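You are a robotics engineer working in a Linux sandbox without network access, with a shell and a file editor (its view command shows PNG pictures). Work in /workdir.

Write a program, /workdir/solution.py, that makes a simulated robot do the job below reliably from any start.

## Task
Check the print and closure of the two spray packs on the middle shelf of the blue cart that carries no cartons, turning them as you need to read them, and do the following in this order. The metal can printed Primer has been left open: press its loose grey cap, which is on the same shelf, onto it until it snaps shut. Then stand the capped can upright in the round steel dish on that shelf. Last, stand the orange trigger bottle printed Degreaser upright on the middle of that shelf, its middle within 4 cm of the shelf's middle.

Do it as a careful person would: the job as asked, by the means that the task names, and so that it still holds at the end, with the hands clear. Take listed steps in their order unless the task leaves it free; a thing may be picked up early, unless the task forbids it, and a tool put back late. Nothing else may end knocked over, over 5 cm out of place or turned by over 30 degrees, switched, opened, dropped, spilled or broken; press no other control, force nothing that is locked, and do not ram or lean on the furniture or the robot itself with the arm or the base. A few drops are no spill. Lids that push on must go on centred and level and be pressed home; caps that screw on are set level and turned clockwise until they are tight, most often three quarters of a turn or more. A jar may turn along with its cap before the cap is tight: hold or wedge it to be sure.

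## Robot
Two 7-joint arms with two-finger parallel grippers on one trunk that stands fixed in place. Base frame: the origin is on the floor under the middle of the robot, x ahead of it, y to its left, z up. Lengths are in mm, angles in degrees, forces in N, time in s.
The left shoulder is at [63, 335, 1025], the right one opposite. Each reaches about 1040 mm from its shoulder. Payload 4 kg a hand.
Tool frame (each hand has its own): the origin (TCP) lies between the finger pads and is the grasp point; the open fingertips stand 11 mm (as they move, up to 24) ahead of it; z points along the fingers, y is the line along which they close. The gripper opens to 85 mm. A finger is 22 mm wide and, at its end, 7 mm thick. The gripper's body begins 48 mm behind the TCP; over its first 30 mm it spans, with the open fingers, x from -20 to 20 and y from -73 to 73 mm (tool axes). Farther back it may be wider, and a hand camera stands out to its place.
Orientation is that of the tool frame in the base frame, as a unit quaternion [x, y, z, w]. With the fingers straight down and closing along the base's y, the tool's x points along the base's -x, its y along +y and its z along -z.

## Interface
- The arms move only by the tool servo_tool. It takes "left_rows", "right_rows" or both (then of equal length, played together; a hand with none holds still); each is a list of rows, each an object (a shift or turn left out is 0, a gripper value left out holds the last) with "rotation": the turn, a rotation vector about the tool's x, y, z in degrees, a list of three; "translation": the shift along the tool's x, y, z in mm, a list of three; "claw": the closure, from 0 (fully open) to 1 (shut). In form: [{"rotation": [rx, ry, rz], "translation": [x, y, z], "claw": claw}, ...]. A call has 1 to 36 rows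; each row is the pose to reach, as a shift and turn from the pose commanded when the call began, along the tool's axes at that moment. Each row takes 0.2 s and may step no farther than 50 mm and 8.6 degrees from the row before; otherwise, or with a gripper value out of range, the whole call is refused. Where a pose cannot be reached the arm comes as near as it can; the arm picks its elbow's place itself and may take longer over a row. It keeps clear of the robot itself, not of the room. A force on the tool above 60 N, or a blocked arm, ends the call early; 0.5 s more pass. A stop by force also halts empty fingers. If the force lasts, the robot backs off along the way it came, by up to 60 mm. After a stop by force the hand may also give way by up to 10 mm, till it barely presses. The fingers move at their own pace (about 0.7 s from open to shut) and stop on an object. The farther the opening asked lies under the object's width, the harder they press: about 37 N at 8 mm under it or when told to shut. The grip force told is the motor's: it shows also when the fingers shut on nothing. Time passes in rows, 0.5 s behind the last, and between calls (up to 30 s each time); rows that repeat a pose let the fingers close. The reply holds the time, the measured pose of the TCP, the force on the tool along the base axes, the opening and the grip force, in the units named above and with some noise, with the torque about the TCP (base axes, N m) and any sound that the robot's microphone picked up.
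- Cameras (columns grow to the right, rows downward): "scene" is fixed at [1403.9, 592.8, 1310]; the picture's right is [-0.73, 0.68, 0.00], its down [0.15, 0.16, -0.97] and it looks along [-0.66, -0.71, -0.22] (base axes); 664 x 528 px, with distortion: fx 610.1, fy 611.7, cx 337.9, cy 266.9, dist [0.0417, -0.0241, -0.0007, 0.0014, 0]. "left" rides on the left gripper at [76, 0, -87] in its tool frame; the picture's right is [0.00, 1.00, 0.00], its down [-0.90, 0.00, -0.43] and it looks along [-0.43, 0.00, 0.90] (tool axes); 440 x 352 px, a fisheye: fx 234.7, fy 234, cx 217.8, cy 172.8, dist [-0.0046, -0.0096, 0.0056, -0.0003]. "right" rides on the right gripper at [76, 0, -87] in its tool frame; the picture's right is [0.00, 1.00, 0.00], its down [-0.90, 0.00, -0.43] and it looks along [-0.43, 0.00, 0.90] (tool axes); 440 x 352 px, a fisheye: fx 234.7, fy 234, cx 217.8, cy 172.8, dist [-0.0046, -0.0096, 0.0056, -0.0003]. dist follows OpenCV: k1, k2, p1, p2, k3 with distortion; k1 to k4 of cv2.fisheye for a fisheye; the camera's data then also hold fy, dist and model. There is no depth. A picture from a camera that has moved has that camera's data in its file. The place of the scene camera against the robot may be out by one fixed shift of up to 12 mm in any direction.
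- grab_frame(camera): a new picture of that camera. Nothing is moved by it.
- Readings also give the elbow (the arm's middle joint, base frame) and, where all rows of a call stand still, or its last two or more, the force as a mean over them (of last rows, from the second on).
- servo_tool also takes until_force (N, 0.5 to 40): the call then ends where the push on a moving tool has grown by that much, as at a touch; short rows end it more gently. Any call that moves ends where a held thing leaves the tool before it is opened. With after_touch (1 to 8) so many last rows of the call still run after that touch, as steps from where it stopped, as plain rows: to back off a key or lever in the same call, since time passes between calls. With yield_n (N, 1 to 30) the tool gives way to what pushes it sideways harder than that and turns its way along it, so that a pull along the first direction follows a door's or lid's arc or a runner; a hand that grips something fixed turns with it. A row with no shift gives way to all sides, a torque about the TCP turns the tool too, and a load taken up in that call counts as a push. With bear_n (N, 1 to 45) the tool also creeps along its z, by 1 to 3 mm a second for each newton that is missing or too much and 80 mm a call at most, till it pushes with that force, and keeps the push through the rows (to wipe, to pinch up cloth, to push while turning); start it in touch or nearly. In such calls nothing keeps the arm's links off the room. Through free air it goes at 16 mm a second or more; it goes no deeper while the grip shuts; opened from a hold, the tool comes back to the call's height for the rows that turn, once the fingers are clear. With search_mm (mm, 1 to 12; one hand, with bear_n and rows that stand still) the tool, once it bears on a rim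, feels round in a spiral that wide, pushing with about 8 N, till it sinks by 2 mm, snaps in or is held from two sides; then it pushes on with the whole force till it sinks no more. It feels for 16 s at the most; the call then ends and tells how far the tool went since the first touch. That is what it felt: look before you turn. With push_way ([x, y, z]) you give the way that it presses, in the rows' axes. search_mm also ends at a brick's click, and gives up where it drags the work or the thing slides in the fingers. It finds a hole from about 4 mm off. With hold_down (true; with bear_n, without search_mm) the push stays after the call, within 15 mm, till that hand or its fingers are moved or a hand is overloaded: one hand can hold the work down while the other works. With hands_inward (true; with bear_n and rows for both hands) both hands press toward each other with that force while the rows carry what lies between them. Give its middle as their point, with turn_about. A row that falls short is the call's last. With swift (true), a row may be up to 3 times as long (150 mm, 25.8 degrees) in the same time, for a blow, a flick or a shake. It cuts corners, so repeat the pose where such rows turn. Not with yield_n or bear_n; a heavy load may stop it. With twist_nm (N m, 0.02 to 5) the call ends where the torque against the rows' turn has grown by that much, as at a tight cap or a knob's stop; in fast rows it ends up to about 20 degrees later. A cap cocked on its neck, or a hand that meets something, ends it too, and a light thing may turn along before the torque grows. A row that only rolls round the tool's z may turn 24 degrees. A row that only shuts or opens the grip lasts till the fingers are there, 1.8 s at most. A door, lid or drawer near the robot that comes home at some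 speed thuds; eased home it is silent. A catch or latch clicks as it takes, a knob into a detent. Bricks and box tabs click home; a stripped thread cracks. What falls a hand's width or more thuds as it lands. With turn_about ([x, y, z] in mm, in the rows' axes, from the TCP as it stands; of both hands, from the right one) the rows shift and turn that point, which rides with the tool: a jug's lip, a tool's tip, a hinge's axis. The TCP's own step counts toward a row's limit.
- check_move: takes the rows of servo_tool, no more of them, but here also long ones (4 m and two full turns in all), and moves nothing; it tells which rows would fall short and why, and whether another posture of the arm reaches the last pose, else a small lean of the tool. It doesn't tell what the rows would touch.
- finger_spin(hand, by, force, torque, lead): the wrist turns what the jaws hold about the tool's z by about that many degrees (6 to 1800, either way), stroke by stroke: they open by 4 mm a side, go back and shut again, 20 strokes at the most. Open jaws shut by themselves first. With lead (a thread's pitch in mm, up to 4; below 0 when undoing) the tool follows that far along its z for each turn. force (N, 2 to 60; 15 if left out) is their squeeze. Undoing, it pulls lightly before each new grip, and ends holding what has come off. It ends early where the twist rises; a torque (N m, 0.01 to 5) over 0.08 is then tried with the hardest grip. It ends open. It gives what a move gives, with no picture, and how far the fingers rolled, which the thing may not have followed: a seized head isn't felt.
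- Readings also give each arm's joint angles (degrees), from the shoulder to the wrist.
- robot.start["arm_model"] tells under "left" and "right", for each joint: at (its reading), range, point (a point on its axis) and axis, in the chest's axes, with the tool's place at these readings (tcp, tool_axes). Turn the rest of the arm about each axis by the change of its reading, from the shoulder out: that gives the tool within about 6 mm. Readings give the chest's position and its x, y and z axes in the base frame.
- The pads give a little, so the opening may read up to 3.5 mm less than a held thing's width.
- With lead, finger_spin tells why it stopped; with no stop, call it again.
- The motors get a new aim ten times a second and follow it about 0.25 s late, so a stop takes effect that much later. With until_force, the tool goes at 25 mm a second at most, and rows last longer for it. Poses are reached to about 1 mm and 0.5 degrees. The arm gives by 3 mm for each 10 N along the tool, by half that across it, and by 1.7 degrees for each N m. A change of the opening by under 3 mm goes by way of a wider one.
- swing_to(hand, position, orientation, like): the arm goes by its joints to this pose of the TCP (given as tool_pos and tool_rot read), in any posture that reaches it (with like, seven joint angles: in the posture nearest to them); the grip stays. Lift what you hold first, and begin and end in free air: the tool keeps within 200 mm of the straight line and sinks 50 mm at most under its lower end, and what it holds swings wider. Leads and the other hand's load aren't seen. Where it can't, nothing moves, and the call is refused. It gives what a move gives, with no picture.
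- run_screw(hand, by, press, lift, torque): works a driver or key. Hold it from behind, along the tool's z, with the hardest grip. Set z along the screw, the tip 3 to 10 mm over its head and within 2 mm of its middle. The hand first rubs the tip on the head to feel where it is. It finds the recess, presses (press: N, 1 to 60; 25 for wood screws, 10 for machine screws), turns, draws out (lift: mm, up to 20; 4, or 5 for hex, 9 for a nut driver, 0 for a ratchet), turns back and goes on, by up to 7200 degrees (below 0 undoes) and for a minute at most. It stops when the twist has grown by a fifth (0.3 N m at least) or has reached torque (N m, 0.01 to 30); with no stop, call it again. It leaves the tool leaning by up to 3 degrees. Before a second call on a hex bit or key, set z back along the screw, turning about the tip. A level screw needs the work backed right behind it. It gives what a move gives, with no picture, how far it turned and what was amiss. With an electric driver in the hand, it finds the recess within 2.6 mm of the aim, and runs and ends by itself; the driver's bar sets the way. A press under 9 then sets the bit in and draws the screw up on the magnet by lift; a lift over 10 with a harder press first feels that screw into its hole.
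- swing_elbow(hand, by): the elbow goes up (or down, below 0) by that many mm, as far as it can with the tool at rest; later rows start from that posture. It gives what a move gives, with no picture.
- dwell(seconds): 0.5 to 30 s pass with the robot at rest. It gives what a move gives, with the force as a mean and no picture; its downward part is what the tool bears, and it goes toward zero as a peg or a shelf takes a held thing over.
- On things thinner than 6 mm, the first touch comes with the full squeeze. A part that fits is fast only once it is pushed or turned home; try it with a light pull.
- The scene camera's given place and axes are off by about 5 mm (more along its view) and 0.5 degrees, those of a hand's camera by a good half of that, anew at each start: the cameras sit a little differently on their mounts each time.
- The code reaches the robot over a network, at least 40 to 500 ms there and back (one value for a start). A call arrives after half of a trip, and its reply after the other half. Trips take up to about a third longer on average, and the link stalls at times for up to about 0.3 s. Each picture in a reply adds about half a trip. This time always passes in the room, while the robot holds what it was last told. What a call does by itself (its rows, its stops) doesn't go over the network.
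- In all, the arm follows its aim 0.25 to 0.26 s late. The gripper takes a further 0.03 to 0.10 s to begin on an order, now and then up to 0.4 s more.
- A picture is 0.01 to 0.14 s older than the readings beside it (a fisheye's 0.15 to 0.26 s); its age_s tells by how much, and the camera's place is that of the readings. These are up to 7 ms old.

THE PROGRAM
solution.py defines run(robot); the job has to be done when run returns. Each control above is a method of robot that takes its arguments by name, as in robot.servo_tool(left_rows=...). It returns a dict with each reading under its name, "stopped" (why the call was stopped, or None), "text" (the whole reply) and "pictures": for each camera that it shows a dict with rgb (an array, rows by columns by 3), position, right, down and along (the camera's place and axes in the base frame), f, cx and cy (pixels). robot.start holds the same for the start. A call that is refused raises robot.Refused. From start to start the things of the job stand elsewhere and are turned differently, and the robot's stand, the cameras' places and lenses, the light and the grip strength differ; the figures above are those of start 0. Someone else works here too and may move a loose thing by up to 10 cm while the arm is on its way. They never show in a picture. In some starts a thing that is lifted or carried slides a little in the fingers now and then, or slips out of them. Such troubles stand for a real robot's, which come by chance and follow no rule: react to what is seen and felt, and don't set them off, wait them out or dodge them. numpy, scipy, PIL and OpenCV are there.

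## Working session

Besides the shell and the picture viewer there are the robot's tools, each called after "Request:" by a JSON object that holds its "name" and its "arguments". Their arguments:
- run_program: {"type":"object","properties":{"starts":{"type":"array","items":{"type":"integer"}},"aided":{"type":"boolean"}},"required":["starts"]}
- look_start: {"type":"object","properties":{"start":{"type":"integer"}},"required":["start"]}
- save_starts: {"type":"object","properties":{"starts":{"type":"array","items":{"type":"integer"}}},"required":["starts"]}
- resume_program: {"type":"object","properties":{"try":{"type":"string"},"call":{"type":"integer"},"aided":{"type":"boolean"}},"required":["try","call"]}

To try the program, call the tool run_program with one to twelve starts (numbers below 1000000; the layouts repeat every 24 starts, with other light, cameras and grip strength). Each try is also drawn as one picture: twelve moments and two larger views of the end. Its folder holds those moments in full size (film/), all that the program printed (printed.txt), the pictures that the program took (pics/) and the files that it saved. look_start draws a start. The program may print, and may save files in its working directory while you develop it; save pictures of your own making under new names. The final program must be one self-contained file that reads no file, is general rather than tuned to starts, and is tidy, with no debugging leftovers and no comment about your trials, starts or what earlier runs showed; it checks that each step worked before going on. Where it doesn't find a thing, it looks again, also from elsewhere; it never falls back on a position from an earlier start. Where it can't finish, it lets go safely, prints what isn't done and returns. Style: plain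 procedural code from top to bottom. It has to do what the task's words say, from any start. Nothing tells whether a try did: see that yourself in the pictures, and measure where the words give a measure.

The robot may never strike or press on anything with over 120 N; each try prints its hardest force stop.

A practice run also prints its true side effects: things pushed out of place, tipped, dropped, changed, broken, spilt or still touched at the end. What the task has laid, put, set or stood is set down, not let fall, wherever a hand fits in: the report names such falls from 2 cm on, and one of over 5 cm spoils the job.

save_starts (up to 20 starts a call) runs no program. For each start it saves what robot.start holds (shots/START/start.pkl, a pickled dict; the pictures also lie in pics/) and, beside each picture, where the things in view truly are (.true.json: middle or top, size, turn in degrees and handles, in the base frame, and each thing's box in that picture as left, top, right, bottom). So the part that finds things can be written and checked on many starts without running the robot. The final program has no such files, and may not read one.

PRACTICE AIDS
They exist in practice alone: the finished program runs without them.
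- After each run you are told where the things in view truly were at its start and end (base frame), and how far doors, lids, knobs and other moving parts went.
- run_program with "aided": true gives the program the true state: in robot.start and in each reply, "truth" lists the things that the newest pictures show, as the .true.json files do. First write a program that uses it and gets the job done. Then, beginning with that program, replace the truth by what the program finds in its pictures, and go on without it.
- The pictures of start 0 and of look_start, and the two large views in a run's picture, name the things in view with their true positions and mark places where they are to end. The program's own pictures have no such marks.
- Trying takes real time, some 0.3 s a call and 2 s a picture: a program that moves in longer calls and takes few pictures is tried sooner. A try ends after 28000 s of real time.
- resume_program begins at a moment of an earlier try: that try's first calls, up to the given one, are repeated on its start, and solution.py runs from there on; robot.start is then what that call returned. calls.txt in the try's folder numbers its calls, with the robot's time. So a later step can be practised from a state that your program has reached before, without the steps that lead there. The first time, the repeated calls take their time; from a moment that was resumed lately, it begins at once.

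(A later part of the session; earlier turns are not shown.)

```bash
cd /workdir; cat dev/p1_head.py dev/p2_see.py
```

```text
"""Cap the primer can, stand it in the steel dish and centre the degreaser bottle on the shelf.

Lengths are in mm and angles in degrees. A place is (x, y, z, yaw) of a thing's foot, in the base
frame. The cart's own frame has its origin under the shelf's middle and x pointing into the cart.
"""
import itertools
from collections import namedtuple
from types import SimpleNamespace

import cv2
import numpy as np
from scipy.spatial.transform import Rotation

SHELF_Z = 885.0
DISH_FLOOR = 14.0
CAP_SEAT = 147.0
ANY, GREY, ORANGE, BLUE = range(4)

Grip = namedtuple("Grip", "height ahead pitch opening width lift")
CAP_FROM_ABOVE = Grip(height=40, ahead=1, pitch=24, opening=85, width=65, lift=18)
CAP_LEVEL = Grip(height=36, ahead=2, pitch=3, opening=85, width=65, lift=20)
CAN_GRIP = Grip(height=88, ahead=-4, pitch=5, opening=85, width=64, lift=68)
COLLAR_GRIP = Grip(height=160, ahead=0, pitch=4, opening=46, width=32, lift=14)
STAND_OFF = 85
SEEN = 0.44
SEEN_CLOSE = 0.2


class Trouble(Exception):
    """A step did not go as planned."""

# ---------------------------------------------------------------- pictures

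def turn_z(yaw):
    """Rotation matrices about the vertical."""
    angle = np.radians(yaw)
    cos, sin, zero = np.cos(angle), np.sin(angle), np.zeros_like(angle)
    return np.stack([cos, -sin, zero, sin, cos, zero, zero, zero, zero + 1], -1).reshape(np.shape(yaw) + (3, 3))


def grid(*ranges):
    return np.array(list(itertools.product(*ranges)), float)


def placed(points, places):
    """Points of a thing in the base frame, for one place or for many."""
    return points @ turn_z(-places[..., 3]) + places[..., None, :3]


def make_view(picture, shift=0.0):
    image = cv2.GaussianBlur(picture["rgb"].astype(np.float32), (0, 0), 0.7)
    free = np.zeros(image.shape[:2], np.float32)
    free[3:-3, 3:-3] = 1
    axes = np.array([picture["right"], picture["down"], picture["along"]], float)
    return dict(picture, image=image, free=free, axes=axes, eye=np.array(picture["position"]) + shift)


def project(view, points):
    local = (points - view["eye"]) @ view["axes"].T
    across = np.hypot(local[..., 0], local[..., 1]) + 1e-9
    angle = np.arctan2(across, local[..., 2])
    k = view["dist"]
    if view["model"] == "fisheye":
        radius = np.minimum(angle, 1.5)
        radius = radius * np.polyval([k[3], k[2], k[1], k[0], 1], radius ** 2)
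    else:
        radius = np.tan(np.minimum(angle, 0.85))
        radius = radius * np.polyval([k[4], k[1], k[0], 1], radius ** 2)
    return local[..., :2] * (radius / across)[..., None] * [view["f"], view["fy"]] + [view["cx"], view["cy"]]


def sample(image, pixels):
    return cv2.remap(image, pixels.astype(np.float32), None, cv2.INTER_LINEAR)


def ramp(value, low, high):
    return np.clip((value - low) / (high - low), 0, 1)


def tones(colour):
    """How much each colour counts as ANY, GREY, ORANGE and BLUE."""
    red, green, blue = np.moveaxis(colour, -1, 0)
    light = colour.max(-1)
    grey = ramp((light - colour.min(-1)) / (light + 15), 0.45, 0.3) * ramp(light, 30, 70)
    orange = ramp((red - blue) / (red + 20), 0.3, 0.55) * ramp((red - green) / (red + 20), 0.1, 0.22)
    return np.ones_like(grey), grey, orange, ramp((blue - red) / (blue + 80), 0.2, 0.4)


def edge_match(view, ends, tone, reach):
    """How clearly the picture shows edges (places x edges x 2 ends x 3) that have the tone on their right."""
    pixels = project(view, ends)
    middle, along = pixels.mean(2), pixels[:, :, 1] - pixels[:, :, 0]
    width = 1.0 + reach * view["f"] / np.linalg.norm(ends[:, :, 0] - view["eye"], axis=-1)
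    along *= (width / (np.linalg.norm(along, axis=-1) + 1e-9))[..., None]
    inward = along[..., ::-1] * [-1, 1]
    inner = sample(view["image"], middle + inward)
    across = np.linalg.norm(inner - sample(view["image"], middle - inward), axis=-1)
    lengthwise = np.linalg.norm(inner - sample(view["image"], middle + inward + 2 * along), axis=-1)
    match = np.choose(tone, tones(inner)) * across / (across + lengthwise + 25)
    seen = sample(view["free"], middle)
    return (match * seen).sum(1) / (0.75 * seen.sum(1) + 0.25 * len(tone))


def refine(match, guess, scales, steps):
    """Climb match(candidates, step) on ever finer grids; a scale of 0 holds that coordinate."""
    offsets = grid(*[np.arange(-2, 3) * scale if scale else [0] for scale in scales])
    offsets = offsets[np.argsort(np.abs(offsets).sum(1))]
    for step in steps:
        for _ in range(3):
            scores = match(guess + offsets * step, step)
            guess = guess + offsets[scores.argmax()] * step
            if scores.argmax() == 0:
                break
    return guess, scores.max()


# ---------------------------------------------------------------- outlines of the things

def edges(tone, corners, count):
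    """Cut a clockwise line through the corners into edges; a row is (end, end, tone)."""
    corners = np.array(corners, float)
    length = np.r_[0, np.cumsum(np.linalg.norm(np.diff(corners, axis=0), axis=1))]
    cuts = np.linspace(0, length[-1], count + 1)
    points = np.stack([np.interp(cuts, length, column) for column in corners.T], 1)
    return [(a, b, tone) for a, b in zip(points[:-1], points[1:])]


def sides(tone, rings, count):
    """Both flanks of a stack of rings, each (offset, height, half length, half width)."""
    return (edges(tone, [ring + (-90,) for ring in rings], count)
            + edges(tone, [ring + (90,) for ring in rings[::-1]], count))


def arc(tone, ring, start, end, count):
    """Part of a ring: 0 faces the camera, -90 is its left flank and -180 its far side."""
    return edges(tone, [ring + (start,), ring + (end,)], count)


def outline(*parts):
    rows = sum(parts, [])
    return np.array([row[:2] for row in rows]), np.array([row[2] for row in rows])


def disc(height, radius):
    return 0, height, radius, radius


CAN_BODY = sides(ANY, [disc(5, 31.5), disc(143, 31.7)], 20) + arc(ANY, disc(0.5, 32.5), 70, -70, 10)
OUTLINES = {
    "cap": outline(sides(GREY, [disc(2, 31), disc(44, 31)], 8), arc(GREY, disc(51, 30.8), -80, -280, 28),
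                   arc(GREY, disc(0.5, 31), 70, -70, 14)),
    "open can": outline(CAN_BODY, arc(ORANGE, disc(144.8, 31.7), -70, 70, 24),
                        sides(GREY, [disc(150, 30.2), disc(161, 23)], 4),
                        sides(GREY, [disc(168, 6.3), disc(177, 6.3)], 3), arc(GREY, disc(178, 6.3), -120, -240, 3)),
    "capped can": outline(CAN_BODY, arc(ORANGE, disc(CAP_SEAT, 32.8), -70, 70, 24),
                          sides(GREY, [disc(149, 32.1), disc(191, 31.2)], 10), arc(GREY, disc(198.2, 29), -100, -260, 16)),
    "dish": outline(arc(GREY, disc(42.4, 74.5), 180, -180, 64)),
    "bottle": outline(
        sides(ORANGE, [(0, 6, 40.3, 25.5), (0, 62, 40.5, 25.5), (0, 98, 33, 22.5), disc(138.5, 12.5), disc(160, 12.5)], 26),
        arc(ORANGE, (0, 2, 38, 24), 70, -70, 10),
        sides(ORANGE, [disc(165, 15.3), disc(184, 15.3)], 4), arc(ORANGE, disc(164, 15.3), 60, -60, 5),
        sides(ORANGE, [(41.8, 157, 2.5, 4), (43.5, 173, 3.5, 4), (37.3, 197, 4, 4)], 7),
        arc(ORANGE, (51, 221, 7, 7), -120, -240, 3), arc(ORANGE, (51, 207, 7, 7), 60, -60, 3),
        arc(GREY, (12, 222, 34, 10), -120, -240, 6)),
}


def outline_match(view, name, places, reach):
    """How well the thing's outline fits the picture at each of the places."""
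    ends, tone = OUTLINES[name]
    offset, height, length, width, around = np.moveaxis(ends, -1, 0)
    eye = ((view["eye"] - places[:, None, :3]) @ turn_z(places[:, 3]))[:, None]
    around = np.radians(around)
    around = np.where((eye[..., 2] < height) & (np.cos(around) < 0), np.pi - around, around)
    distance = np.hypot(eye[..., 0] - offset, eye[..., 1])
    normal = (np.arctan2(eye[..., 1], eye[..., 0] - offset) + around
              - np.arcsin(np.minimum(width / distance, 1)) * np.sin(around))
    cos, sin = length * np.cos(normal), width * np.sin(normal)
    size = np.hypot(cos, sin)
    points = np.stack([offset + length * cos / size, width * sin / size, height + 0 * size], -1)
    points = placed(points.reshape(len(places), -1, 3), places)
    return edge_match(view, points.reshape(len(places), -1, 2, 3), tone, reach)


def thing_match(view, name, places, reach):
    shapes = ("open can", "capped can") if name == "can" else (name,)
    return np.max([outline_match(view, shape, places, reach) for shape in shapes], axis=0)


def fit_thing(view, name, guess, scales=(1, 1, 0), steps=(5, 2.5, 1.2, 0.6, 0.3)):
    """The place near the guess where the thing's outline fits best, and how well."""
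    return refine(lambda places, step: thing_match(view, name, places, step),
                  guess, (*scales, 3 if name == "bottle" else 0), steps)


PAD_EDGES = outline(*[edges(GREY, [(11, a, -26), (11, a, 11.5), (11, b, 11.5), (11, b, -26), (11, a, -26)], 40)
                      for a, b in ((-49.8, -44.5), (44.5, 49.8))])


def camera_shift(view, position, axes):
    """How far the hand camera sits from its stated place (tool axes), told by the open fingers' pads."""
    ends, tone = PAD_EDGES

    def match(shifts, step):
        return edge_match(view, (ends - shifts[:, None, None]) @ axes.T + position, tone, step)

    guesses = grid(*[np.arange(-8, 9, 1.0)] * 3)
    return refine(match, guesses[match(guesses, 0.8).argmax()], (1, 1, 1), (0.5, 0.25))


def hand_boxes(opening):
    """The hand in tool axes, as (low corner, high corner); the first five are in its camera's view."""
    half, ahead = opening / 2, 13 * (1 - (opening / 85) ** 2)
    jaw = np.array([[(-11, half, ahead - 26), (11, half + 9, ahead + 11)],
                    [(-18, half - 6, -50), (18, half + 31, ahead - 28)]])
    span = 56 + opening / 5
    rest = np.array([[(-20, -span, -80), (20, span, -48)], [(-54, -42, -118), (42, 42, -80)],
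                     [(42, -22, -112), (97, 22, -84)], [(0, -46, -160), (68, 46, -136)],
                     [(-40, -40, -330), (40, 40, -118)]])
    return np.concatenate([jaw, np.sort(jaw * [1, -1, 1], 1), rest])


def box_points(box, spacing):
    """Points along the edges of a box."""
    points = grid(*[np.linspace(low, high, int((high - low) / spacing) + 2) for low, high in box.T])
    return points[((points == box[0]) | (points == box[1])).sum(1) >= 2]


def cover(view, points):
    """Leave out of the view what lies behind a convex body."""
    cv2.fillConvexPoly(view["free"], cv2.convexHull(project(view, points).round().astype(np.int32)), 0)
```

```bash
cd /workdir; cat dev/p2b_cart.py dev/p3_plan.py
```

```text
# ---------------------------------------------------------------- the carts

def cart_beams():
    levels = ((205, 240), (520, 555), (861, 895), (1204, 1238))
    posts = [[(x - 21, y - 23, 200), (x + 21, y + 23, 1238)] for x, y in grid((-241, 241), (-246, 246))]
    ends = [[(x - 19, -223, low), (x + 19, 223, high)] for x in (-241, 241) for low, high in levels]
    flanks = [[(-220, y - 16, low), (220, y + 16, high)] for y in (-253, 253) for low, high in levels]
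    return np.array(posts + ends + flanks, float)


BEAMS = cart_beams()
CART_BOXES = np.concatenate([BEAMS[BEAMS[:, 1, 2] > 800], [[(-222, -237, 861), (222, 237, SHELF_Z)],
                                                          [(-222, -237, 1216), (222, 237, 1238)]]])
RAIL_EDGES = outline(*[edges(BLUE, line, 24) for line in (
    [(-223, 210, 895), (-223, -210, 895)], [(-257, -210, 862), (-257, 210, 862)],
    [(-190, -240, 885), (200, -240, 885)], [(200, -267.5, 895), (-150, -267.5, 895)],
    [(200, 248, 885), (-190, 248, 885)], [(-150, 269.5, 895), (200, 269.5, 895)],
    [(230, -200, 885), (230, 200, 885)])])


def find_carts(views):
    """Places of the blue carts, from how much of a cart's frame falls on blue in the pictures."""
    maps = [(tones(view["image"])[BLUE] - 0.45) * view["free"] for view in views]
    cores = [np.linspace(*(beam + np.outer((1, -1), np.minimum((beam[1] - beam[0]) / 2, 22))), 7)[1:-1] for beam in BEAMS]
    skins = [box_points(beam + [[3], [-3]], 80) for beam in BEAMS]

    def match(places, parts):
        points = placed(np.concatenate(parts), places)
        return sum(sample(blue, project(view, points)).mean(1) for view, blue in zip(views, maps))

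    places = grid(np.arange(620, 1260, 20), np.arange(-1000, 900, 20), [0], np.arange(-42, 43, 6))
    scores = np.concatenate([match(part, cores) for part in np.array_split(places, 40)])
    carts = []
    while scores.max() > 0.1 and len(carts) < 2:
        cart, _ = refine(lambda near, _: match(near, skins), places[scores.argmax()], (1, 1, 0, 0.25), (10, 5, 2.5))
        carts.append(cart)
        scores[np.linalg.norm(places[:, :2] - cart[:2], axis=1) < 500] = 0
    return carts


def carton_share(views, cart):
    """The share of the cart's lower shelf that shows cardboard instead of the black mat."""
    points = placed(grid(np.linspace(-190, 0, 12), np.linspace(-170, 170, 20), [548]), cart)[None]
    card = shown = 0
    for view in views:
        pixels = project(view, points)
        colour, seen = sample(view["image"], pixels), sample(view["free"], pixels)
        seen *= 1 - tones(colour)[BLUE]
        card += (seen * (colour[..., 0] > 1.15 * colour[..., 2] + 10)).sum()
        shown += seen.sum()
    return (card + 5) / (shown + 10)


def fit_cart(view, cart):
    """The cart's place to a few mm, from the blue rails around the mat."""
    ends, tone = RAIL_EDGES

    def match(places, step):
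        return edge_match(view, placed(ends.reshape(-1, 3), places).reshape(len(places), -1, 2, 3), tone, step)

    return refine(match, cart, (1, 1, 0, 0.25), (10, 5, 2.5, 1.2, 0.6))


# ---------------------------------------------------------------- room and reach
# A spot is (x, y, z, yaw, pitch) of the TCP, with the camera up and the fingers closing sideways.

BODIES = {  # upright cylinders: offset along the thing, radius, bottom, top
    "cap": [(0, 33, 0, 51)],
    "can": [(0, 33, 0, 198)],
    "dish": [(0, 75, 0, 42)],
    "bottle": [(-15, 26, 0, 100), (15, 26, 0, 100), (0, 28, 100, 120), (0, 19, 120, 135), (0, 14, 135, 190),
               (-26, 15, 180, 220), (0, 15, 190, 225), (25, 15, 195, 225), (46, 12, 200, 225), (42, 5, 155, 200)],
}
SIDE = {"left": 1, "right": -1}
UPPER_ARM, FOREARM, HAND = 420.8, 314.4, 309.5


def body_points(cylinders):
    angles = np.radians(np.arange(0, 360, 22.5))
    return np.array([(offset + radius * np.cos(angle), radius * np.sin(angle), height)
                     for offset, radius, bottom, top in cylinders
                     for height in np.linspace(bottom, top, int((top - bottom) / 40) + 2) for angle in angles])


def spot_axes(spots):
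    return Rotation.from_euler("ZY", spots[..., 3:], degrees=True).as_matrix() @ [[0, 0, 1], [0, -1, 0], [1, 0, 0]]


def backed(spot, distance):
    """The spot drawn back along the fingers."""
    return spot - distance * np.r_[spot_axes(spot)[:, 2], 0, 0]


def raised(spot, height):
    return spot + [0, 0, height, 0, 0]


def between(corners, step, turn):
    """Spots along straight lines through the corners, without the first."""
    lines = []
    for start, end in zip(corners[:-1], corners[1:]):
        count = max(np.linalg.norm((end - start)[:3]) / step, np.linalg.norm((end - start)[3:]) / turn)
        lines.append(np.linspace(start, end, int(count) + 2)[1:])
    return np.concatenate(lines)


def unit(vectors):
    return vectors / np.linalg.norm(vectors, axis=-1, keepdims=True)


def arm_links(hand, spots):
    """The wrist's distance from the shoulder, and the directions of upper arm and forearm with the elbow up."""
    wrist = spots[:, :3] - HAND * spot_axes(spots)[:, :, 2] - [60, 335 * SIDE[hand], 1025]
    span = np.linalg.norm(wrist, axis=1, keepdims=True)
    ahead = wrist / span
    up = unit([0, 0, 1] - ahead * ahead[:, 2:])
    outward = 0.94 * up + 0.34 * SIDE[hand] * np.cross(up, ahead)
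    cos = np.clip((UPPER_ARM ** 2 + span ** 2 - FOREARM ** 2) / (2 * UPPER_ARM * span), -1, 1)
    upper = unit(cos * ahead + np.sqrt(1 - cos ** 2) * outward)
    return span[:, 0], upper, unit(wrist - UPPER_ARM * upper)


def joint_angles(hand, spot):
    """A posture for the spot from which the whole shelf can be reached without turning the wrist over."""
    _, (upper,), (fore,) = arm_links(hand, spot[None])
    shoulder = np.arctan(upper[1] / upper[0]), np.sign(upper[0]) * np.arccos(upper[2])
    frame = Rotation.from_euler("ZY", shoulder)
    fore = frame.inv().apply(fore)
    elbow = np.arctan2(fore[1], fore[0]), np.arccos(fore[2])
    frame = frame * Rotation.from_euler("ZY", elbow)
    roll, bend, twist = (frame.inv() * Rotation.from_matrix(spot_axes(spot) * [-1, -1, 1])).as_euler("ZYZ")
    wrist = roll % (2 * np.pi) - np.pi, -bend, twist % (2 * np.pi) - np.pi
    side = SIDE[hand]
    return np.degrees(np.r_[shoulder, elbow, wrist]) * [-side, 1, side, 1, side, 1, side]


def reach_gaps(hand, spots):
    """How far the arm stays from full stretch, from full fold and from its wrist's limit."""
    span, _, fore = arm_links(hand, spots)
    bend = np.degrees(np.arccos(np.clip((fore * spot_axes(spots)[:, :, 2]).sum(1), -1, 1)))
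    return np.array([730 - span.max(), (span.min() - 260) / 2, 116 - bend.max()])


def room_gaps(points, carts, things):
    """The least distance from the points to each part of the carts and of the things."""
    gaps = []
    for cart in carts:
        local = (points - cart[:3]) @ turn_z(cart[3])
        for low, high in CART_BOXES:
            outside = np.maximum(low - local, local - high)
            gaps.append((np.linalg.norm(np.maximum(outside, 0), axis=1) + np.minimum(outside.max(1), 0)).min())
    for cylinders, place in things:
        local = (points - place[:3]) @ turn_z(place[3])
        for offset, radius, bottom, top in cylinders:
            sideways = np.hypot(local[:, 0] - offset, local[:, 1]) - radius
            gaps.append(np.maximum(sideways, np.maximum(bottom - local[:, 2], local[:, 2] - top)).min())
    return np.array(gaps)


def swept(points, spots):
    """Points that ride with the tool, at each of the spots."""
    return (points @ np.swapaxes(spot_axes(spots), 1, 2) + spots[:, None, :3]).reshape(-1, 3)


def hand_points(opening):
    return np.concatenate([box_points(box, 16) for box in hand_boxes(opening)])
```

```bash
cd /workdir; cat dev/p4_move.py
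```

```text
# ---------------------------------------------------------------- moving

def note(job, reply):
    job.readings.update(reply)
    job.snapped |= "snap" in str(reply.get("heard"))
    return reply


def reading(job, name):
    return job.readings[job.hand + "_" + name]


def tool_pose(job):
    return np.array(reading(job, "tool_pos"), float), Rotation.from_quat(reading(job, "tool_rot")).as_matrix()


def as_spot(pose):
    position, axes = pose
    return np.r_[position, np.degrees(np.arctan2(axes[1, 2], axes[0, 2])), -np.degrees(np.arcsin(axes[2, 2]))]


def servo(job, rows, **options):
    return note(job, job.robot.servo_tool(**{job.hand + "_rows": rows}, **options))


def glide(job, corners, step=20, **options):
    """Move in straight lines through the corners; tells why the move ended early, if it did."""
    spots = between([as_spot(job.aim), *corners, corners[-1]], step, 5)
    for part in np.array_split(spots, len(spots) // 36 + 1):
        position, axes = job.aim
        turns = Rotation.from_matrix(axes.T @ spot_axes(part)).as_rotvec(degrees=True)
        rows = [{"translation": shift.tolist(), "rotation": turn.tolist()}
                for shift, turn in zip((part[:, :3] - position) @ axes, turns)]
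        stopped = servo(job, rows, **options)["stopped"]
        job.aim = part[-1, :3], spot_axes(part[-1])
        if stopped or np.linalg.norm(tool_pose(job)[0] - job.aim[0]) > 16:
            job.aim = tool_pose(job)
            return stopped or "out of reach"
    return None


def move(job, corners, step=20, **options):
    stopped = glide(job, corners, step, **options)
    if stopped:
        raise Trouble("a move ended early: " + stopped)


def settle(job, spot, slack=1.2):
    """Take out what the arm's give has left between the TCP and the spot."""
    for _ in range(3):
        if np.linalg.norm(as_spot(tool_pose(job)) - spot) < slack:
            return
        job.aim = tool_pose(job)
        move(job, [spot])


def set_opening(job, opening):
    if abs(reading(job, "opening") - opening) > 3:
        servo(job, [{"claw": 1 - opening / 85}] * 2)


def swing(job, spot):
    orientation = Rotation.from_matrix(spot_axes(spot)).as_quat()
    reply = note(job, job.robot.swing_to(hand=job.hand, position=spot[:3].tolist(), orientation=orientation.tolist(),
                                         like=joint_angles(job.hand, spot).tolist()))
    job.aim = tool_pose(job)
    if reply["stopped"]:
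        raise Trouble("a swing ended early: " + reply["stopped"])


def rest_spot(hand, bearing):
    """The arm folded up above the carts' height, pointing that way."""
    return np.r_[turn_z(bearing) @ [410, 0, 1340] + [60, 335 * SIDE[hand], 0], bearing, -5]


def cart_spot(job, x, y, z, yaw, pitch):
    return np.r_[placed(np.array([[x, y, z]], float), job.carts[0])[0], job.carts[0][3] + yaw, pitch]


def look_spots(job):
    """Spots from which the hand camera sees the whole shelf, turned so that the arm has room."""
    spots = []
    for y, yaw in ((0, 0), (120, -15), (-120, 15)):
        turned = [cart_spot(job, -330, y, 1045, yaw + turn, 25) for turn in (0, 8, -8, 16, -16)]
        spots.append(min(turned, key=lambda spot: gap_cost(reach_gaps(job.hand, spot[None]))))
    return spots


def facing_cart(job):
    x, y = look_spots(job)[0][:2] - [60, 335 * SIDE[job.hand]]
    return rest_spot(job.hand, np.degrees(np.arctan2(y, x)))


def use_hand(job, hand):
    """Put the working arm aside and bring this one in front of the shelf."""
    if hand == job.hand:
        return
    if job.at_cart:
        travel(job, look_spots(job)[0])
    job.at_cart = False
    swing(job, facing_cart(job))
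    swing(job, rest_spot(job.hand, 60 * SIDE[job.hand]))
    job.hand = hand
    swing(job, facing_cart(job))
    swing(job, look_spots(job)[0])
    job.at_cart = True


# ---------------------------------------------------------------- planning

def gap_cost(gaps):
    """0 with ample room everywhere, infinite with none somewhere."""
    return np.inf if gaps.min() < 0 else (np.maximum(24 - gaps, 0) ** 3).sum() / 24


def obstacles(job, skip):
    return [(BODIES[name], place) for name, place in job.things.items() if name not in skip]


def all_gaps(job, hand, spots, points, skip=()):
    return np.r_[reach_gaps(hand, spots), room_gaps(swept(points, spots), job.carts, obstacles(job, skip))]


def crowding(job, hand, spots, points, skip=()):
    """The cost of taking points that ride with the tool through the spots."""
    return gap_cost(all_gaps(job, hand, spots, points, skip))


def grip_spot(place, yaw, grip, hold=None):
    """Where the TCP is when it holds a thing that stands at the place."""
    hold = [grip.ahead, 0, -grip.height] if hold is None else hold[:3]
    return np.r_[place[:3] - turn_z(yaw) @ hold, yaw, grip.pitch]


def held_place(job):
    spot = as_spot(tool_pose(job))
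    return np.r_[spot[:3] + turn_z(spot[3]) @ job.hold[:3], spot[3] + job.hold[3]]


def approach_cost(job, hand, spot, grip, skip=()):
    """The cost of reaching the spot along the fingers; a stretched arm counts too, as it lifts poorly."""
    spots = np.linspace(backed(spot, STAND_OFF), spot, 5)
    stretch = max(arm_links(hand, spots)[0].max() - 620, 0)
    return crowding(job, hand, spots, hand_points(grip.opening), skip) + 5 * stretch


def stance(job, hand, name, places, grips, skip=()):
    """The roomiest way (cost, place, yaw) for a hand to hold the thing at one of the places, the first preferred."""
    ways = []
    for place in places:
        lifted = placed(body_points(BODIES[name]), place + [0, 0, grips[0].lift, 0])
        own = gap_cost(room_gaps(lifted, job.carts, obstacles(job, (name, *skip)))) + 3 * apart(place, places[0])
        for turn in range(-48, 49, 6):
            yaw = job.carts[0][3] + turn
            cost = own + turn ** 2 / 30
            for grip in grips:
                if cost < min([way[0] for way in ways], default=np.inf):
                    cost += approach_cost(job, hand, grip_spot(place, yaw, grip), grip, skip)
            ways.append((cost, place, yaw))
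    return min(ways, key=lambda way: way[0])


def travel(job, goal, step=22, **options):
    """Go to the goal around everything known, drawing the hand back first where that gives more room."""
    points = hand_points(reading(job, "opening"))
    if job.held:
        position, axes = tool_pose(job)
        points = np.r_[points, (placed(body_points(BODIES[job.held]), held_place(job)) - position) @ axes]
    start = as_spot(job.aim)
    already_near = np.minimum(all_gaps(job, job.hand, start[None], points, [job.held]) - 2, 0)
    best, route = np.inf, None
    for out, back in itertools.product((0, 50, 110, 190), repeat=2):
        if out + back < best:
            corners = [spot - np.r_[turn_z(spot[3])[:, 0] * distance, 0, 0]
                       for spot, distance in ((start, out), (goal, back)) if distance] + [goal]
            gaps = all_gaps(job, job.hand, between([start, *corners], 18, 5), points, [job.held])
            cost = gap_cost(gaps - already_near) + out + back
            if cost < best:
                best, route = cost, corners
    if route is None:
        raise Trouble("there is no free way")
    move(job, route, step, **options)
```

```bash
cd /workdir; cat dev/p5_job.py; cat dev/p9_dev.py; cat dev/make.sh
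```

```text
# ---------------------------------------------------------------- looking

def hand_view(job, picture):
    """A hand camera's picture, with the camera's place corrected and the gripper left out."""
    position, axes = tool_pose(job)
    if job.hand not in job.shifts:
        job.shifts[job.hand] = camera_shift(make_view(picture), position, axes)[0]
    view = make_view(picture, axes @ job.shifts[job.hand])
    for box in hand_boxes(reading(job, "opening"))[:5]:
        cover(view, np.minimum(box_points(box, 20), [12, np.inf, np.inf]) @ axes.T + position)
    return view


def take_view(job):
    if job.held:
        job.things[job.held] = held_place(job)
    return hand_view(job, job.robot.grab_frame(camera=job.hand)["pictures"][job.hand])


def without(job, view, names):
    """The view with these things left out."""
    view = dict(view, free=view["free"].copy())
    for name in names:
        for cylinder in BODIES[name]:
            cover(view, placed(body_points([cylinder]), job.things[name]))
    return view


def apart(a, b):
    return np.linalg.norm(a[..., :2] - b[:2], axis=-1)


def clear_view(job, view, name, place):
    """The view without what stands in front of the place."""
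    return without(job, view, [other for other, at in job.things.items() if other not in (name, "dish")
                               and apart(at, view["eye"]) < apart(place, view["eye"]) + 20])


def in_sight(job, view, name):
    place = job.things[name]
    pixels = project(view, placed(body_points(BODIES[name]), place))
    return sample(clear_view(job, view, name, place)["free"], pixels[None]).mean() > 0.7


def fit_near(job, view, name, place):
    return fit_thing(clear_view(job, view, name, place), name, place)


def search(job, view, name):
    """The best fit of a standing thing anywhere on the shelf where the other things leave room for it."""
    others = [other for other in job.things if other != name]
    feet = placed(grid(np.arange(-190, 195, 10), np.arange(-205, 210, 10), [SHELF_Z]), job.carts[0])
    for other in others:
        distance = apart(feet, job.things[other])
        in_dish = (distance < 20) & ("dish" in (name, other))
        feet[in_dish & (other == "dish"), 2] += DISH_FLOOR
        feet = feet[in_dish | (distance > BODIES[name][0][1] + BODIES[other][0][1] - 10)]
    rest = without(job, view, others)
    places = [np.c_[feet, np.full(len(feet), yaw)] for yaw in (range(0, 360, 60) if name == "bottle" else [0])]
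    scores = np.concatenate([thing_match(rest, name, part, 5) for part in places])
    places = np.concatenate(places)
    fits = []
    for _ in range(4):
        guess = places[scores.argmax()]
        fits.append(fit_thing(rest, name, guess, steps=(5, 2.5, 1.2)))
        scores[np.linalg.norm((places - guess) * [1, 1, 0, 0.2], axis=1) < 25] = 0
    place, score = fit_near(job, view, name, max(fits, key=lambda fit: fit[1])[0])
    return place, score * (np.abs((place[:3] - job.carts[0][:3]) @ turn_z(job.carts[0][3]))[:2].max() < 215)


def find(job, view, name):
    """Note where the thing stands, where it was or else anywhere on the shelf; tells whether it was seen."""
    place, score = fit_near(job, view, name, job.things[name]) if name in job.things else (None, 0)
    if score < SEEN or apart(place, job.things[name]) > 12:
        place, score = search(job, view, name)
    if score >= SEEN:
        job.things[name] = place
    return score >= SEEN


def look(job, wanted=None):
    """Bring the places of the standing things up to date."""
    view = take_view(job)
    names = [name for name in job.things if name == wanted or name != job.held and in_sight(job, view, name)]
    seen = [name for name in names if find(job, view, name)]
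    if wanted and wanted not in seen:
        raise Trouble(f"the {wanted} is not where it was")


def survey(job):
    """Find the cart and everything on its shelf, from more than one side if need be."""
    missing = ["can", "bottle", "dish", "cap"]
    for index, spot in enumerate(look_spots(job)):
        if index and crowding(job, job.hand, spot[None], hand_points(85)) == np.inf:
            continue
        travel(job, spot)
        set_opening(job, 85)
        view = take_view(job)
        cart, score = fit_cart(view, job.carts[0])
        if index == 0 and score >= SEEN:
            job.carts[0] = cart
        for name in list(missing):
            if name in missing and find(job, view, name):
                missing.remove(name)
                if name == "can":
                    opened, capped = (outline_match(view, shape, job.things["can"][None], 0.5)[0]
                                      for shape in ("open can", "capped can"))
                    job.capped = capped > opened
                    if job.capped and "cap" in missing:
                        missing.remove("cap")
                        job.things.pop("cap", None)
        if not missing:
            return
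    raise Trouble("not found standing on the shelf: " + ", ".join(missing))


# ---------------------------------------------------------------- picking up and putting down

def is_holding(job):
    return abs(reading(job, "opening") - job.grip.width) < 8 and reading(job, "grip_force") > 4


def check_hold(job):
    """Measure how the thing sits in the fingers, since it may have slid."""
    if not is_holding(job):
        raise Trouble(f"the {job.held} has slipped out")
    view = take_view(job)
    depth = 0 if job.held == "cap" else 1
    slides = grid(np.unique(depth * np.arange(-15, 28, 3)), [0], np.arange(-46, 8, 2))
    places = held_place(job) + np.c_[slides @ turn_z(-as_spot(job.aim)[3]), np.zeros(len(slides))]
    guess = places[thing_match(view, job.held, places, 1.8).argmax()]
    place, score = fit_thing(view, job.held, guess, (depth, depth, 1), (1.2, 0.6, 0.3))
    if score < SEEN_CLOSE:
        raise Trouble(f"the {job.held} does not sit right in the fingers")
    take_hold(job, place)


def take_hold(job, place):
    spot = as_spot(tool_pose(job))
    job.hold = np.r_[(place[:3] - spot[:3]) @ turn_z(spot[3]) * [1, 0, 1], place[3] - spot[3]]


def close_in(job, name, grip, place_of, onward=None):
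    """Bring the fingers around the thing and shut them, with the hand that also suits what comes after."""
    for _ in range(4):
        ways = {hand: stance(job, hand, name, [place_of(job)], [grip]) for hand in SIDE}
        costs = {hand: ways[hand][0] + (stance(job, hand, name, *onward)[0] if onward else 0) + 200 * (hand != job.hand)
                 for hand in SIDE}
        hand = min(costs, key=costs.get)
        if costs[hand] == np.inf:
            raise Trouble(f"there is no room to handle the {name}")
        _, place, yaw = ways[hand]
        use_hand(job, hand)
        travel(job, backed(grip_spot(place, yaw, grip), STAND_OFF))
        look(job, name)
        spot = grip_spot(place_of(job), yaw, grip)
        if apart(place_of(job), place) < 12 and approach_cost(job, hand, spot, grip) < np.inf:
            break
    else:
        raise Trouble(f"the {name} does not stay in place")
    job.grip = grip
    set_opening(job, grip.opening)
    for distance in (42, 0):
        move(job, [backed(spot, distance)], 5, until_force=4)
        settle(job, backed(spot, distance), 1.5)
        place, score = fit_near(job, take_view(job), name, job.things[name])
        if score < SEEN_CLOSE or apart(place, job.things[name]) > 7:
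            raise Trouble(f"the {name} is not where it was")
        job.things[name] = place
        spot = grip_spot(place_of(job), yaw, grip)
    set_opening(job, grip.width - 11)
    if not is_holding(job):
        raise Trouble(f"the fingers missed the {name}")


def lift(job):
    """Raise the held thing to its carrying height, making up for any slide.

    At full stretch the shoulder may only take the weight; the bottle then skims the mat.
    """
    for _ in range(4):
        short = SHELF_Z + job.grip.lift - job.aim[0][2] - job.hold[2]
        if short < 4:
            return
        spot = raised(as_spot(job.aim), short)
        if crowding(job, job.hand, spot[None], hand_points(job.grip.width), [job.held]) == np.inf:
            break
        move(job, [spot], 7)
        check_hold(job)
    raise Trouble(f"the {job.held} does not come up")


def pick_up(job, name, grip, *onward):
    close_in(job, name, grip, lambda job: job.things[name], onward)
    job.held, job.origin = name, job.things[name]
    take_hold(job, job.origin)
    lift(job)


def let_go(job):
    """Open the fingers and draw them straight back."""
    set_opening(job, job.grip.opening)
    job.aim = tool_pose(job)
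    spot = as_spot(job.aim)
    if job.held == "bottle":
        place, score = fit_thing(take_view(job), "bottle", np.r_[held_place(job)[:2], SHELF_Z, held_place(job)[3]])
        sideways = turn_z(spot[3])[:, 1]
        if score >= SEEN_CLOSE:
            spot[:3] += sideways * np.clip((place[:3] - spot[:3]) @ sideways, -7, 7)
        spot[2] = SHELF_Z + job.grip.height
        glide(job, [spot], 4, until_force=4)
    job.held = job.grip = None
    move(job, [backed(spot, 55)], 7)
    set_opening(job, 85)
    move(job, [backed(spot, STAND_OFF)])


def put_down(job, places, grips):
    """Carry the held thing to one of the places, lower it until it stands and let go."""
    cost, place, yaw = stance(job, job.hand, job.held, places, grips, [job.held])
    if cost == np.inf:
        raise Trouble(f"there is no room to put the {job.held} down")
    travel(job, np.r_[grip_spot(place, yaw, job.grip, job.hold)[:2], job.aim[0][2], yaw, job.grip.pitch], 8)
    check_hold(job)
    spot = grip_spot(place, yaw, job.grip, job.hold)
    touched = glide(job, [np.r_[spot[:2], job.aim[0][2], spot[3:]], raised(spot, -12)], 2.5, until_force=2.5)
    check_hold(job)
    if not touched or abs(held_place(job)[2] - place[2]) > 5:
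        raise Trouble(f"the {job.held} did not come to stand where it should")
    job.things[job.held] = np.r_[held_place(job)[:2], place[2], held_place(job)[3]]
    let_go(job)


def recover(job):
    """After trouble: put back what is held, or at least lower it until it rests, and free the hand."""
    if job.held and is_holding(job):
        try:
            lift(job)
            put_down(job, [job.origin], [job.grip])
        except Trouble:
            if job.held and is_holding(job):
                glide(job, [raised(as_spot(job.aim), SHELF_Z - 10 - held_place(job)[2])], 3, until_force=2.5)
    if job.grip:
        let_go(job)


# ---------------------------------------------------------------- the job

def front_places(job):
    """Places along the shelf's front rail, where a level hand can get down to the cap; the nearest first."""
    feet = placed(grid([-184], np.arange(-160, 161, 20), [SHELF_Z]), job.carts[0])
    return [np.r_[foot, 0] for foot in feet[np.argsort(apart(feet, job.things["cap"]))]]


def cap_seat(job):
    return job.things["can"] + [0, 0, CAP_SEAT, 0]


def dish_floor(job):
    return job.things["dish"] + [0, 0, DISH_FLOOR, 0]


def shelf_middle(job):
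    """The shelf's middle, and places close around it in case something stands in the way."""
    feet = [(0, 0, SHELF_Z)] + [turn_z(angle) @ [18, 0, SHELF_Z] for angle in range(0, 360, 45)]
    return [np.r_[foot, job.things["bottle"][3]] for foot in placed(np.array(feet), job.carts[0])]


def press_home(job):
    """Press the gripped cap down until it snaps, ease off and let go."""
    down = (tool_pose(job)[1].T @ [0, 0, -1]).tolist()
    for force in (20, 28):
        servo(job, [{}] * 10, bear_n=force, push_way=down)
        if job.snapped:
            break
    servo(job, [{}] * 10, bear_n=1, push_way=down)
    job.things.pop("cap", None)
    let_go(job)
    if not job.snapped:
        raise Trouble("the cap did not snap")


def cap_the_can(job):
    """There is no headroom to press the cap on with a tilted hand, so it is first brought to the front."""
    if min(stance(job, hand, "cap", [job.things["cap"]], [CAP_LEVEL])[0] for hand in SIDE) > 2500:
        pick_up(job, "cap", CAP_FROM_ABOVE, front_places(job), [CAP_LEVEL, CAP_FROM_ABOVE], ["cap"])
        put_down(job, front_places(job), [CAP_LEVEL, CAP_FROM_ABOVE])
    pick_up(job, "cap", CAP_LEVEL, [cap_seat(job)], [CAP_LEVEL], ["cap", "can"])
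    for _ in range(4):
        cost, seat, yaw = stance(job, job.hand, "cap", [cap_seat(job)], [CAP_LEVEL], ["cap", "can"])
        if cost == np.inf:
            raise Trouble("there is no room to bring the cap over the can")
        before = raised(backed(grip_spot(seat, yaw, CAP_LEVEL, job.hold), STAND_OFF), -88)
        travel(job, before, 14)
        check_hold(job)
        look(job, "can")
        if apart(cap_seat(job), seat) < 12:
            break
    else:
        raise Trouble("the can does not stay in place")
    if job.hold[2] < -CAP_LEVEL.height - 7:
        raise Trouble("the cap has slid down in the fingers")
    seated = grip_spot(cap_seat(job), yaw, CAP_LEVEL, job.hold)
    above = np.r_[raised(seated, 34)[:4], -8]
    way = [before, np.r_[before[:2], above[2:]], above]
    if crowding(job, job.hand, between(way, 18, 5), hand_points(CAP_LEVEL.width), ["cap", "can"]) == np.inf:
        raise Trouble("there is no headroom over the can")
    move(job, way[1:2], 16)
    settle(job, way[1], 2)
    move(job, [above, raised(seated, 12)], 5, until_force=3)
    settle(job, raised(seated, 12))
    touched = glide(job, [raised(seated, -8)], 2, until_force=3)
    check_hold(job)
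    if not touched or abs(held_place(job)[2] - cap_seat(job)[2]) > 5:
        move(job, way[::-1], 10)
        raise Trouble("the cap did not come to lie on the can's rim")
    press_home(job)


def press_loose_cap(job):
    close_in(job, "can", CAP_LEVEL, cap_seat)
    press_home(job)


def stand_can_in_dish(job):
    pick_up(job, "can", CAN_GRIP, [dish_floor(job)], [CAN_GRIP], ["can"])
    look(job)
    put_down(job, [dish_floor(job)], [CAN_GRIP])


def centre_bottle(job):
    pick_up(job, "bottle", COLLAR_GRIP, shelf_middle(job), [COLLAR_GRIP], ["bottle"])
    look(job)
    put_down(job, shelf_middle(job), [COLLAR_GRIP])


def steps_left(job):
    """What the last survey shows is still to be done, in order."""
    things = job.things
    steps = []
    if not (job.capped and job.snapped):
        steps.append(("press the cap onto the can", press_loose_cap if job.capped else cap_the_can))
    if "can" not in things or "dish" not in things or apart(things["can"], things["dish"]) > 20:
        steps.append(("stand the can in the dish", stand_can_in_dish))
    if "bottle" not in things or apart(things["bottle"], job.carts[0]) > 28:
        steps.append(("stand the bottle on the middle of the shelf", centre_bottle))
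    return steps


def face_the_cart(job):
    """Find the cart that carries no cartons and bring the better placed hand in front of it."""
    views = [make_view(job.robot.grab_frame(camera="scene")["pictures"]["scene"])]
    for bearing in (None, 0, 30):
        for job.hand in SIDE:
            if bearing is not None:
                swing(job, np.r_[rest_spot(job.hand, bearing * SIDE[job.hand])[:4], 35])
            views.append(take_view(job))
        job.carts = sorted(find_carts(views), key=lambda cart: carton_share(views, cart))
        if job.carts and carton_share(views, job.carts[0]) < 0.2:
            break
    else:
        raise Trouble("there is no blue cart without cartons in view")
    middle = cart_spot(job, 0, 50, 1036, 0, 4)[None]
    job.hand, worker = sorted(SIDE, key=lambda hand: reach_gaps(hand, middle)[0])
    use_hand(job, worker)


def run(robot):
    job = SimpleNamespace(robot=robot, readings=dict(robot.start), shifts={}, carts=[], things={}, hand=None, aim=None,
                          at_cart=False, grip=None, held=None, hold=None, origin=None, capped=False, snapped=False)
    tried = []
    for _ in range(12):
        try:
            if not job.at_cart:
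                face_the_cart(job)
            survey(job)
            steps = steps_left(job)
            if not steps:
                print("Done: the can is capped and stands in the dish, the bottle stands on the middle of the shelf.")
                return
            words, step = steps[0]
            if tried.count(words) == 4:
                break
            tried.append(words)
            print("Next:", words)
            step(job)
        except (Trouble, robot.Refused) as trouble:
            print("Trouble:", trouble)
            recover(job)
    print("Not done:", "; ".join(words for words, _ in steps_left(job)))


# ================= DEV HARNESS
import pickle, time, traceback, sys
np.set_printoptions(suppress=True, linewidth=250, precision=1)
_LOG = open('log.txt', 'w'); _SHOTS = []; _J = []; _T = {}
def _log(*a): print(*a, file=_LOG, flush=True)
def _cf(p):
    j = _J[0]
    if not j.carts: return np.array(p)
    c = _T.get('cart', j.carts[0]); q = np.array(p, float); q[:3] = (q[:3] - c[:3]) @ turn_z(c[3])
    if len(q) == 5: q[3] -= c[3]
    return q
def _truth(r):
    T = {t['name']: t for t in r.get('truth', [])}; out = {}
    f = lambda t: np.array([*t['centre'][:2], t['foot_top_z'][0], 0., t.get('tilt', 0)])
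    if 'left blue cart middle shelf' in T: _T['cart'] = np.array([*T['left blue cart middle shelf']['top'][:2], 0, -10.])
    for n, k in (('cap', 'lid'), ('can', 'spray can'), ('dish', 'steel parts dish'), ('bottle', 'degreaser bottle')):
        if k in T: out[n] = f(T[k])
    if 'bottle' in out:
        b = out['bottle']; b[3] = T['degreaser bottle']['yaw'] + 180; b[:2] -= 8.3 * turn_z(b[3])[:2, 0]
    for n, p in out.items():
        if n not in _T or np.abs(p - _T[n])[[0, 1, 2, 4]].max() > 2.5 and n != (_J and _J[0].held):
            _log('      TRUE', n, _cf(p[:3]) if _J else p[:3], 'yaw', p[3], 'tilt', p[4])
        _T[n] = p
    _T['now'] = out
class _Robot:
    def __init__(s, r): s.r = r; s.start = r.start; s.Refused = r.Refused; _truth(r.start); s.n = 0
    def __getattr__(s, name):
        def call(**kw):
            r = getattr(s.r, name)(**kw); s.n += 1; j = _J[0]
            if name == 'grab_frame':
                _truth(r); _SHOTS.append(dict(pictures=r['pictures'], truth=r.get('truth'), pose=tool_pose(j), opening=reading(j, 'opening'), shift=j.shifts.get(j.hand), held=j.held, things=dict(j.things), carts=list(j.carts), by=sys._getframe(2).f_code.co_name, call=s.n))
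                _log('   pic', len(_SHOTS) - 1, 'call', s.n)
            else:
                h = j.hand; pose = np.array(r[h + '_tool_pos']), Rotation.from_quat(r[h + '_tool_rot']).as_matrix()
                who = [f.name for f in traceback.extract_stack()[:-1] if f.name not in ('servo', 'glide', 'move', 'run', 'call', 'wrapped', '_run')][-2:]
                _log(s.n, 't%.0f' % r['clock'], h[0], '/'.join(who), _cf(as_spot(pose)), 'F', np.array(r[h + '_force']), 'o', r[h + '_opening'], r[h + '_grip_force'], 'q', np.round(r[h + '_joint angles']).astype(int), (r['stopped'] or '')[:150],
                     {k: v for k, v in r.items() if not k.startswith(('left_', 'right_', 'chest', 'clock', 'text', 'stopped', 'truth', 'pictures')) and 'joints allow' not in k} or '')
                _truth(r)
            return r
        return call
def _wrap(name, after):
    fn = globals()[name]
    def wrapped(*a, **k):
        t = time.process_time(); out = fn(*a, **k); after(out, time.process_time() - t, *a, **k); return out
    globals()[name] = wrapped
def _err(name, place):
    t = _T.get('now', {}).get(name)
    return '' if t is None else 'err %s' % np.r_[(place[:3] - t[:3]) @ turn_z(-10.), (place[3] - t[3] + 180) % 360 - 180 if name == 'bottle' else 0]
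_wrap('fit_near', lambda o, t, job, view, name, place: _log('      fit', name, _cf(o[0]), '%.2f' % o[1], _err(name, o[0])))
_wrap('search', lambda o, t, job, view, name: _log('      ^search %.1fs' % t))
_wrap('stance', lambda o, t, job, hand, name, *a: _log('      stance', hand, name, '%.0f' % o[0], _cf(o[1]), 'yaw %.0f' % (o[2] - job.carts[0][3]), '%.1fs' % t))
_wrap('fit_cart', lambda o, t, *a: _log('      cart', o[0], '%.2f' % o[1]))
_wrap('take_hold', lambda o, t, job, place: _log('      hold', job.hold, _err(job.held, held_place(job))))
_wrap('fit_thing', lambda o, t, view, name, guess, scales=(1, 1, 0), steps=(): _log('      inhand %.2f' % o[1]) if scales[2] else None)
_wrap('face_the_cart', lambda *a: None)
_ftc = face_the_cart
def face_the_cart(job): _J.append(job); job.hand = job.hand or 'left'; _ftc(job)
_print = print
def print(*a, **k):
    if 'file' not in k: _print('>>>', *a, file=_LOG)
    _print(*a, **k)
_run = run
def run(robot):
    try: _run(_Robot(robot))
    except Exception: _log(traceback.format_exc()); _print(traceback.format_exc()[-600:])
    finally: pickle.dump(_SHOTS, open('shots.pkl', 'wb'))
cd /workdir/dev; cat p1_head.py p2_see.py p2b_cart.py p3_plan.py p4_move.py p5_job.py > final.py
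if [ "$1" = dev ]; then cat final.py p9_dev.py > ../solution.py; else cp final.py ../solution.py; fi
python3 -m py_compile ../solution.py; wc -l final.py
```

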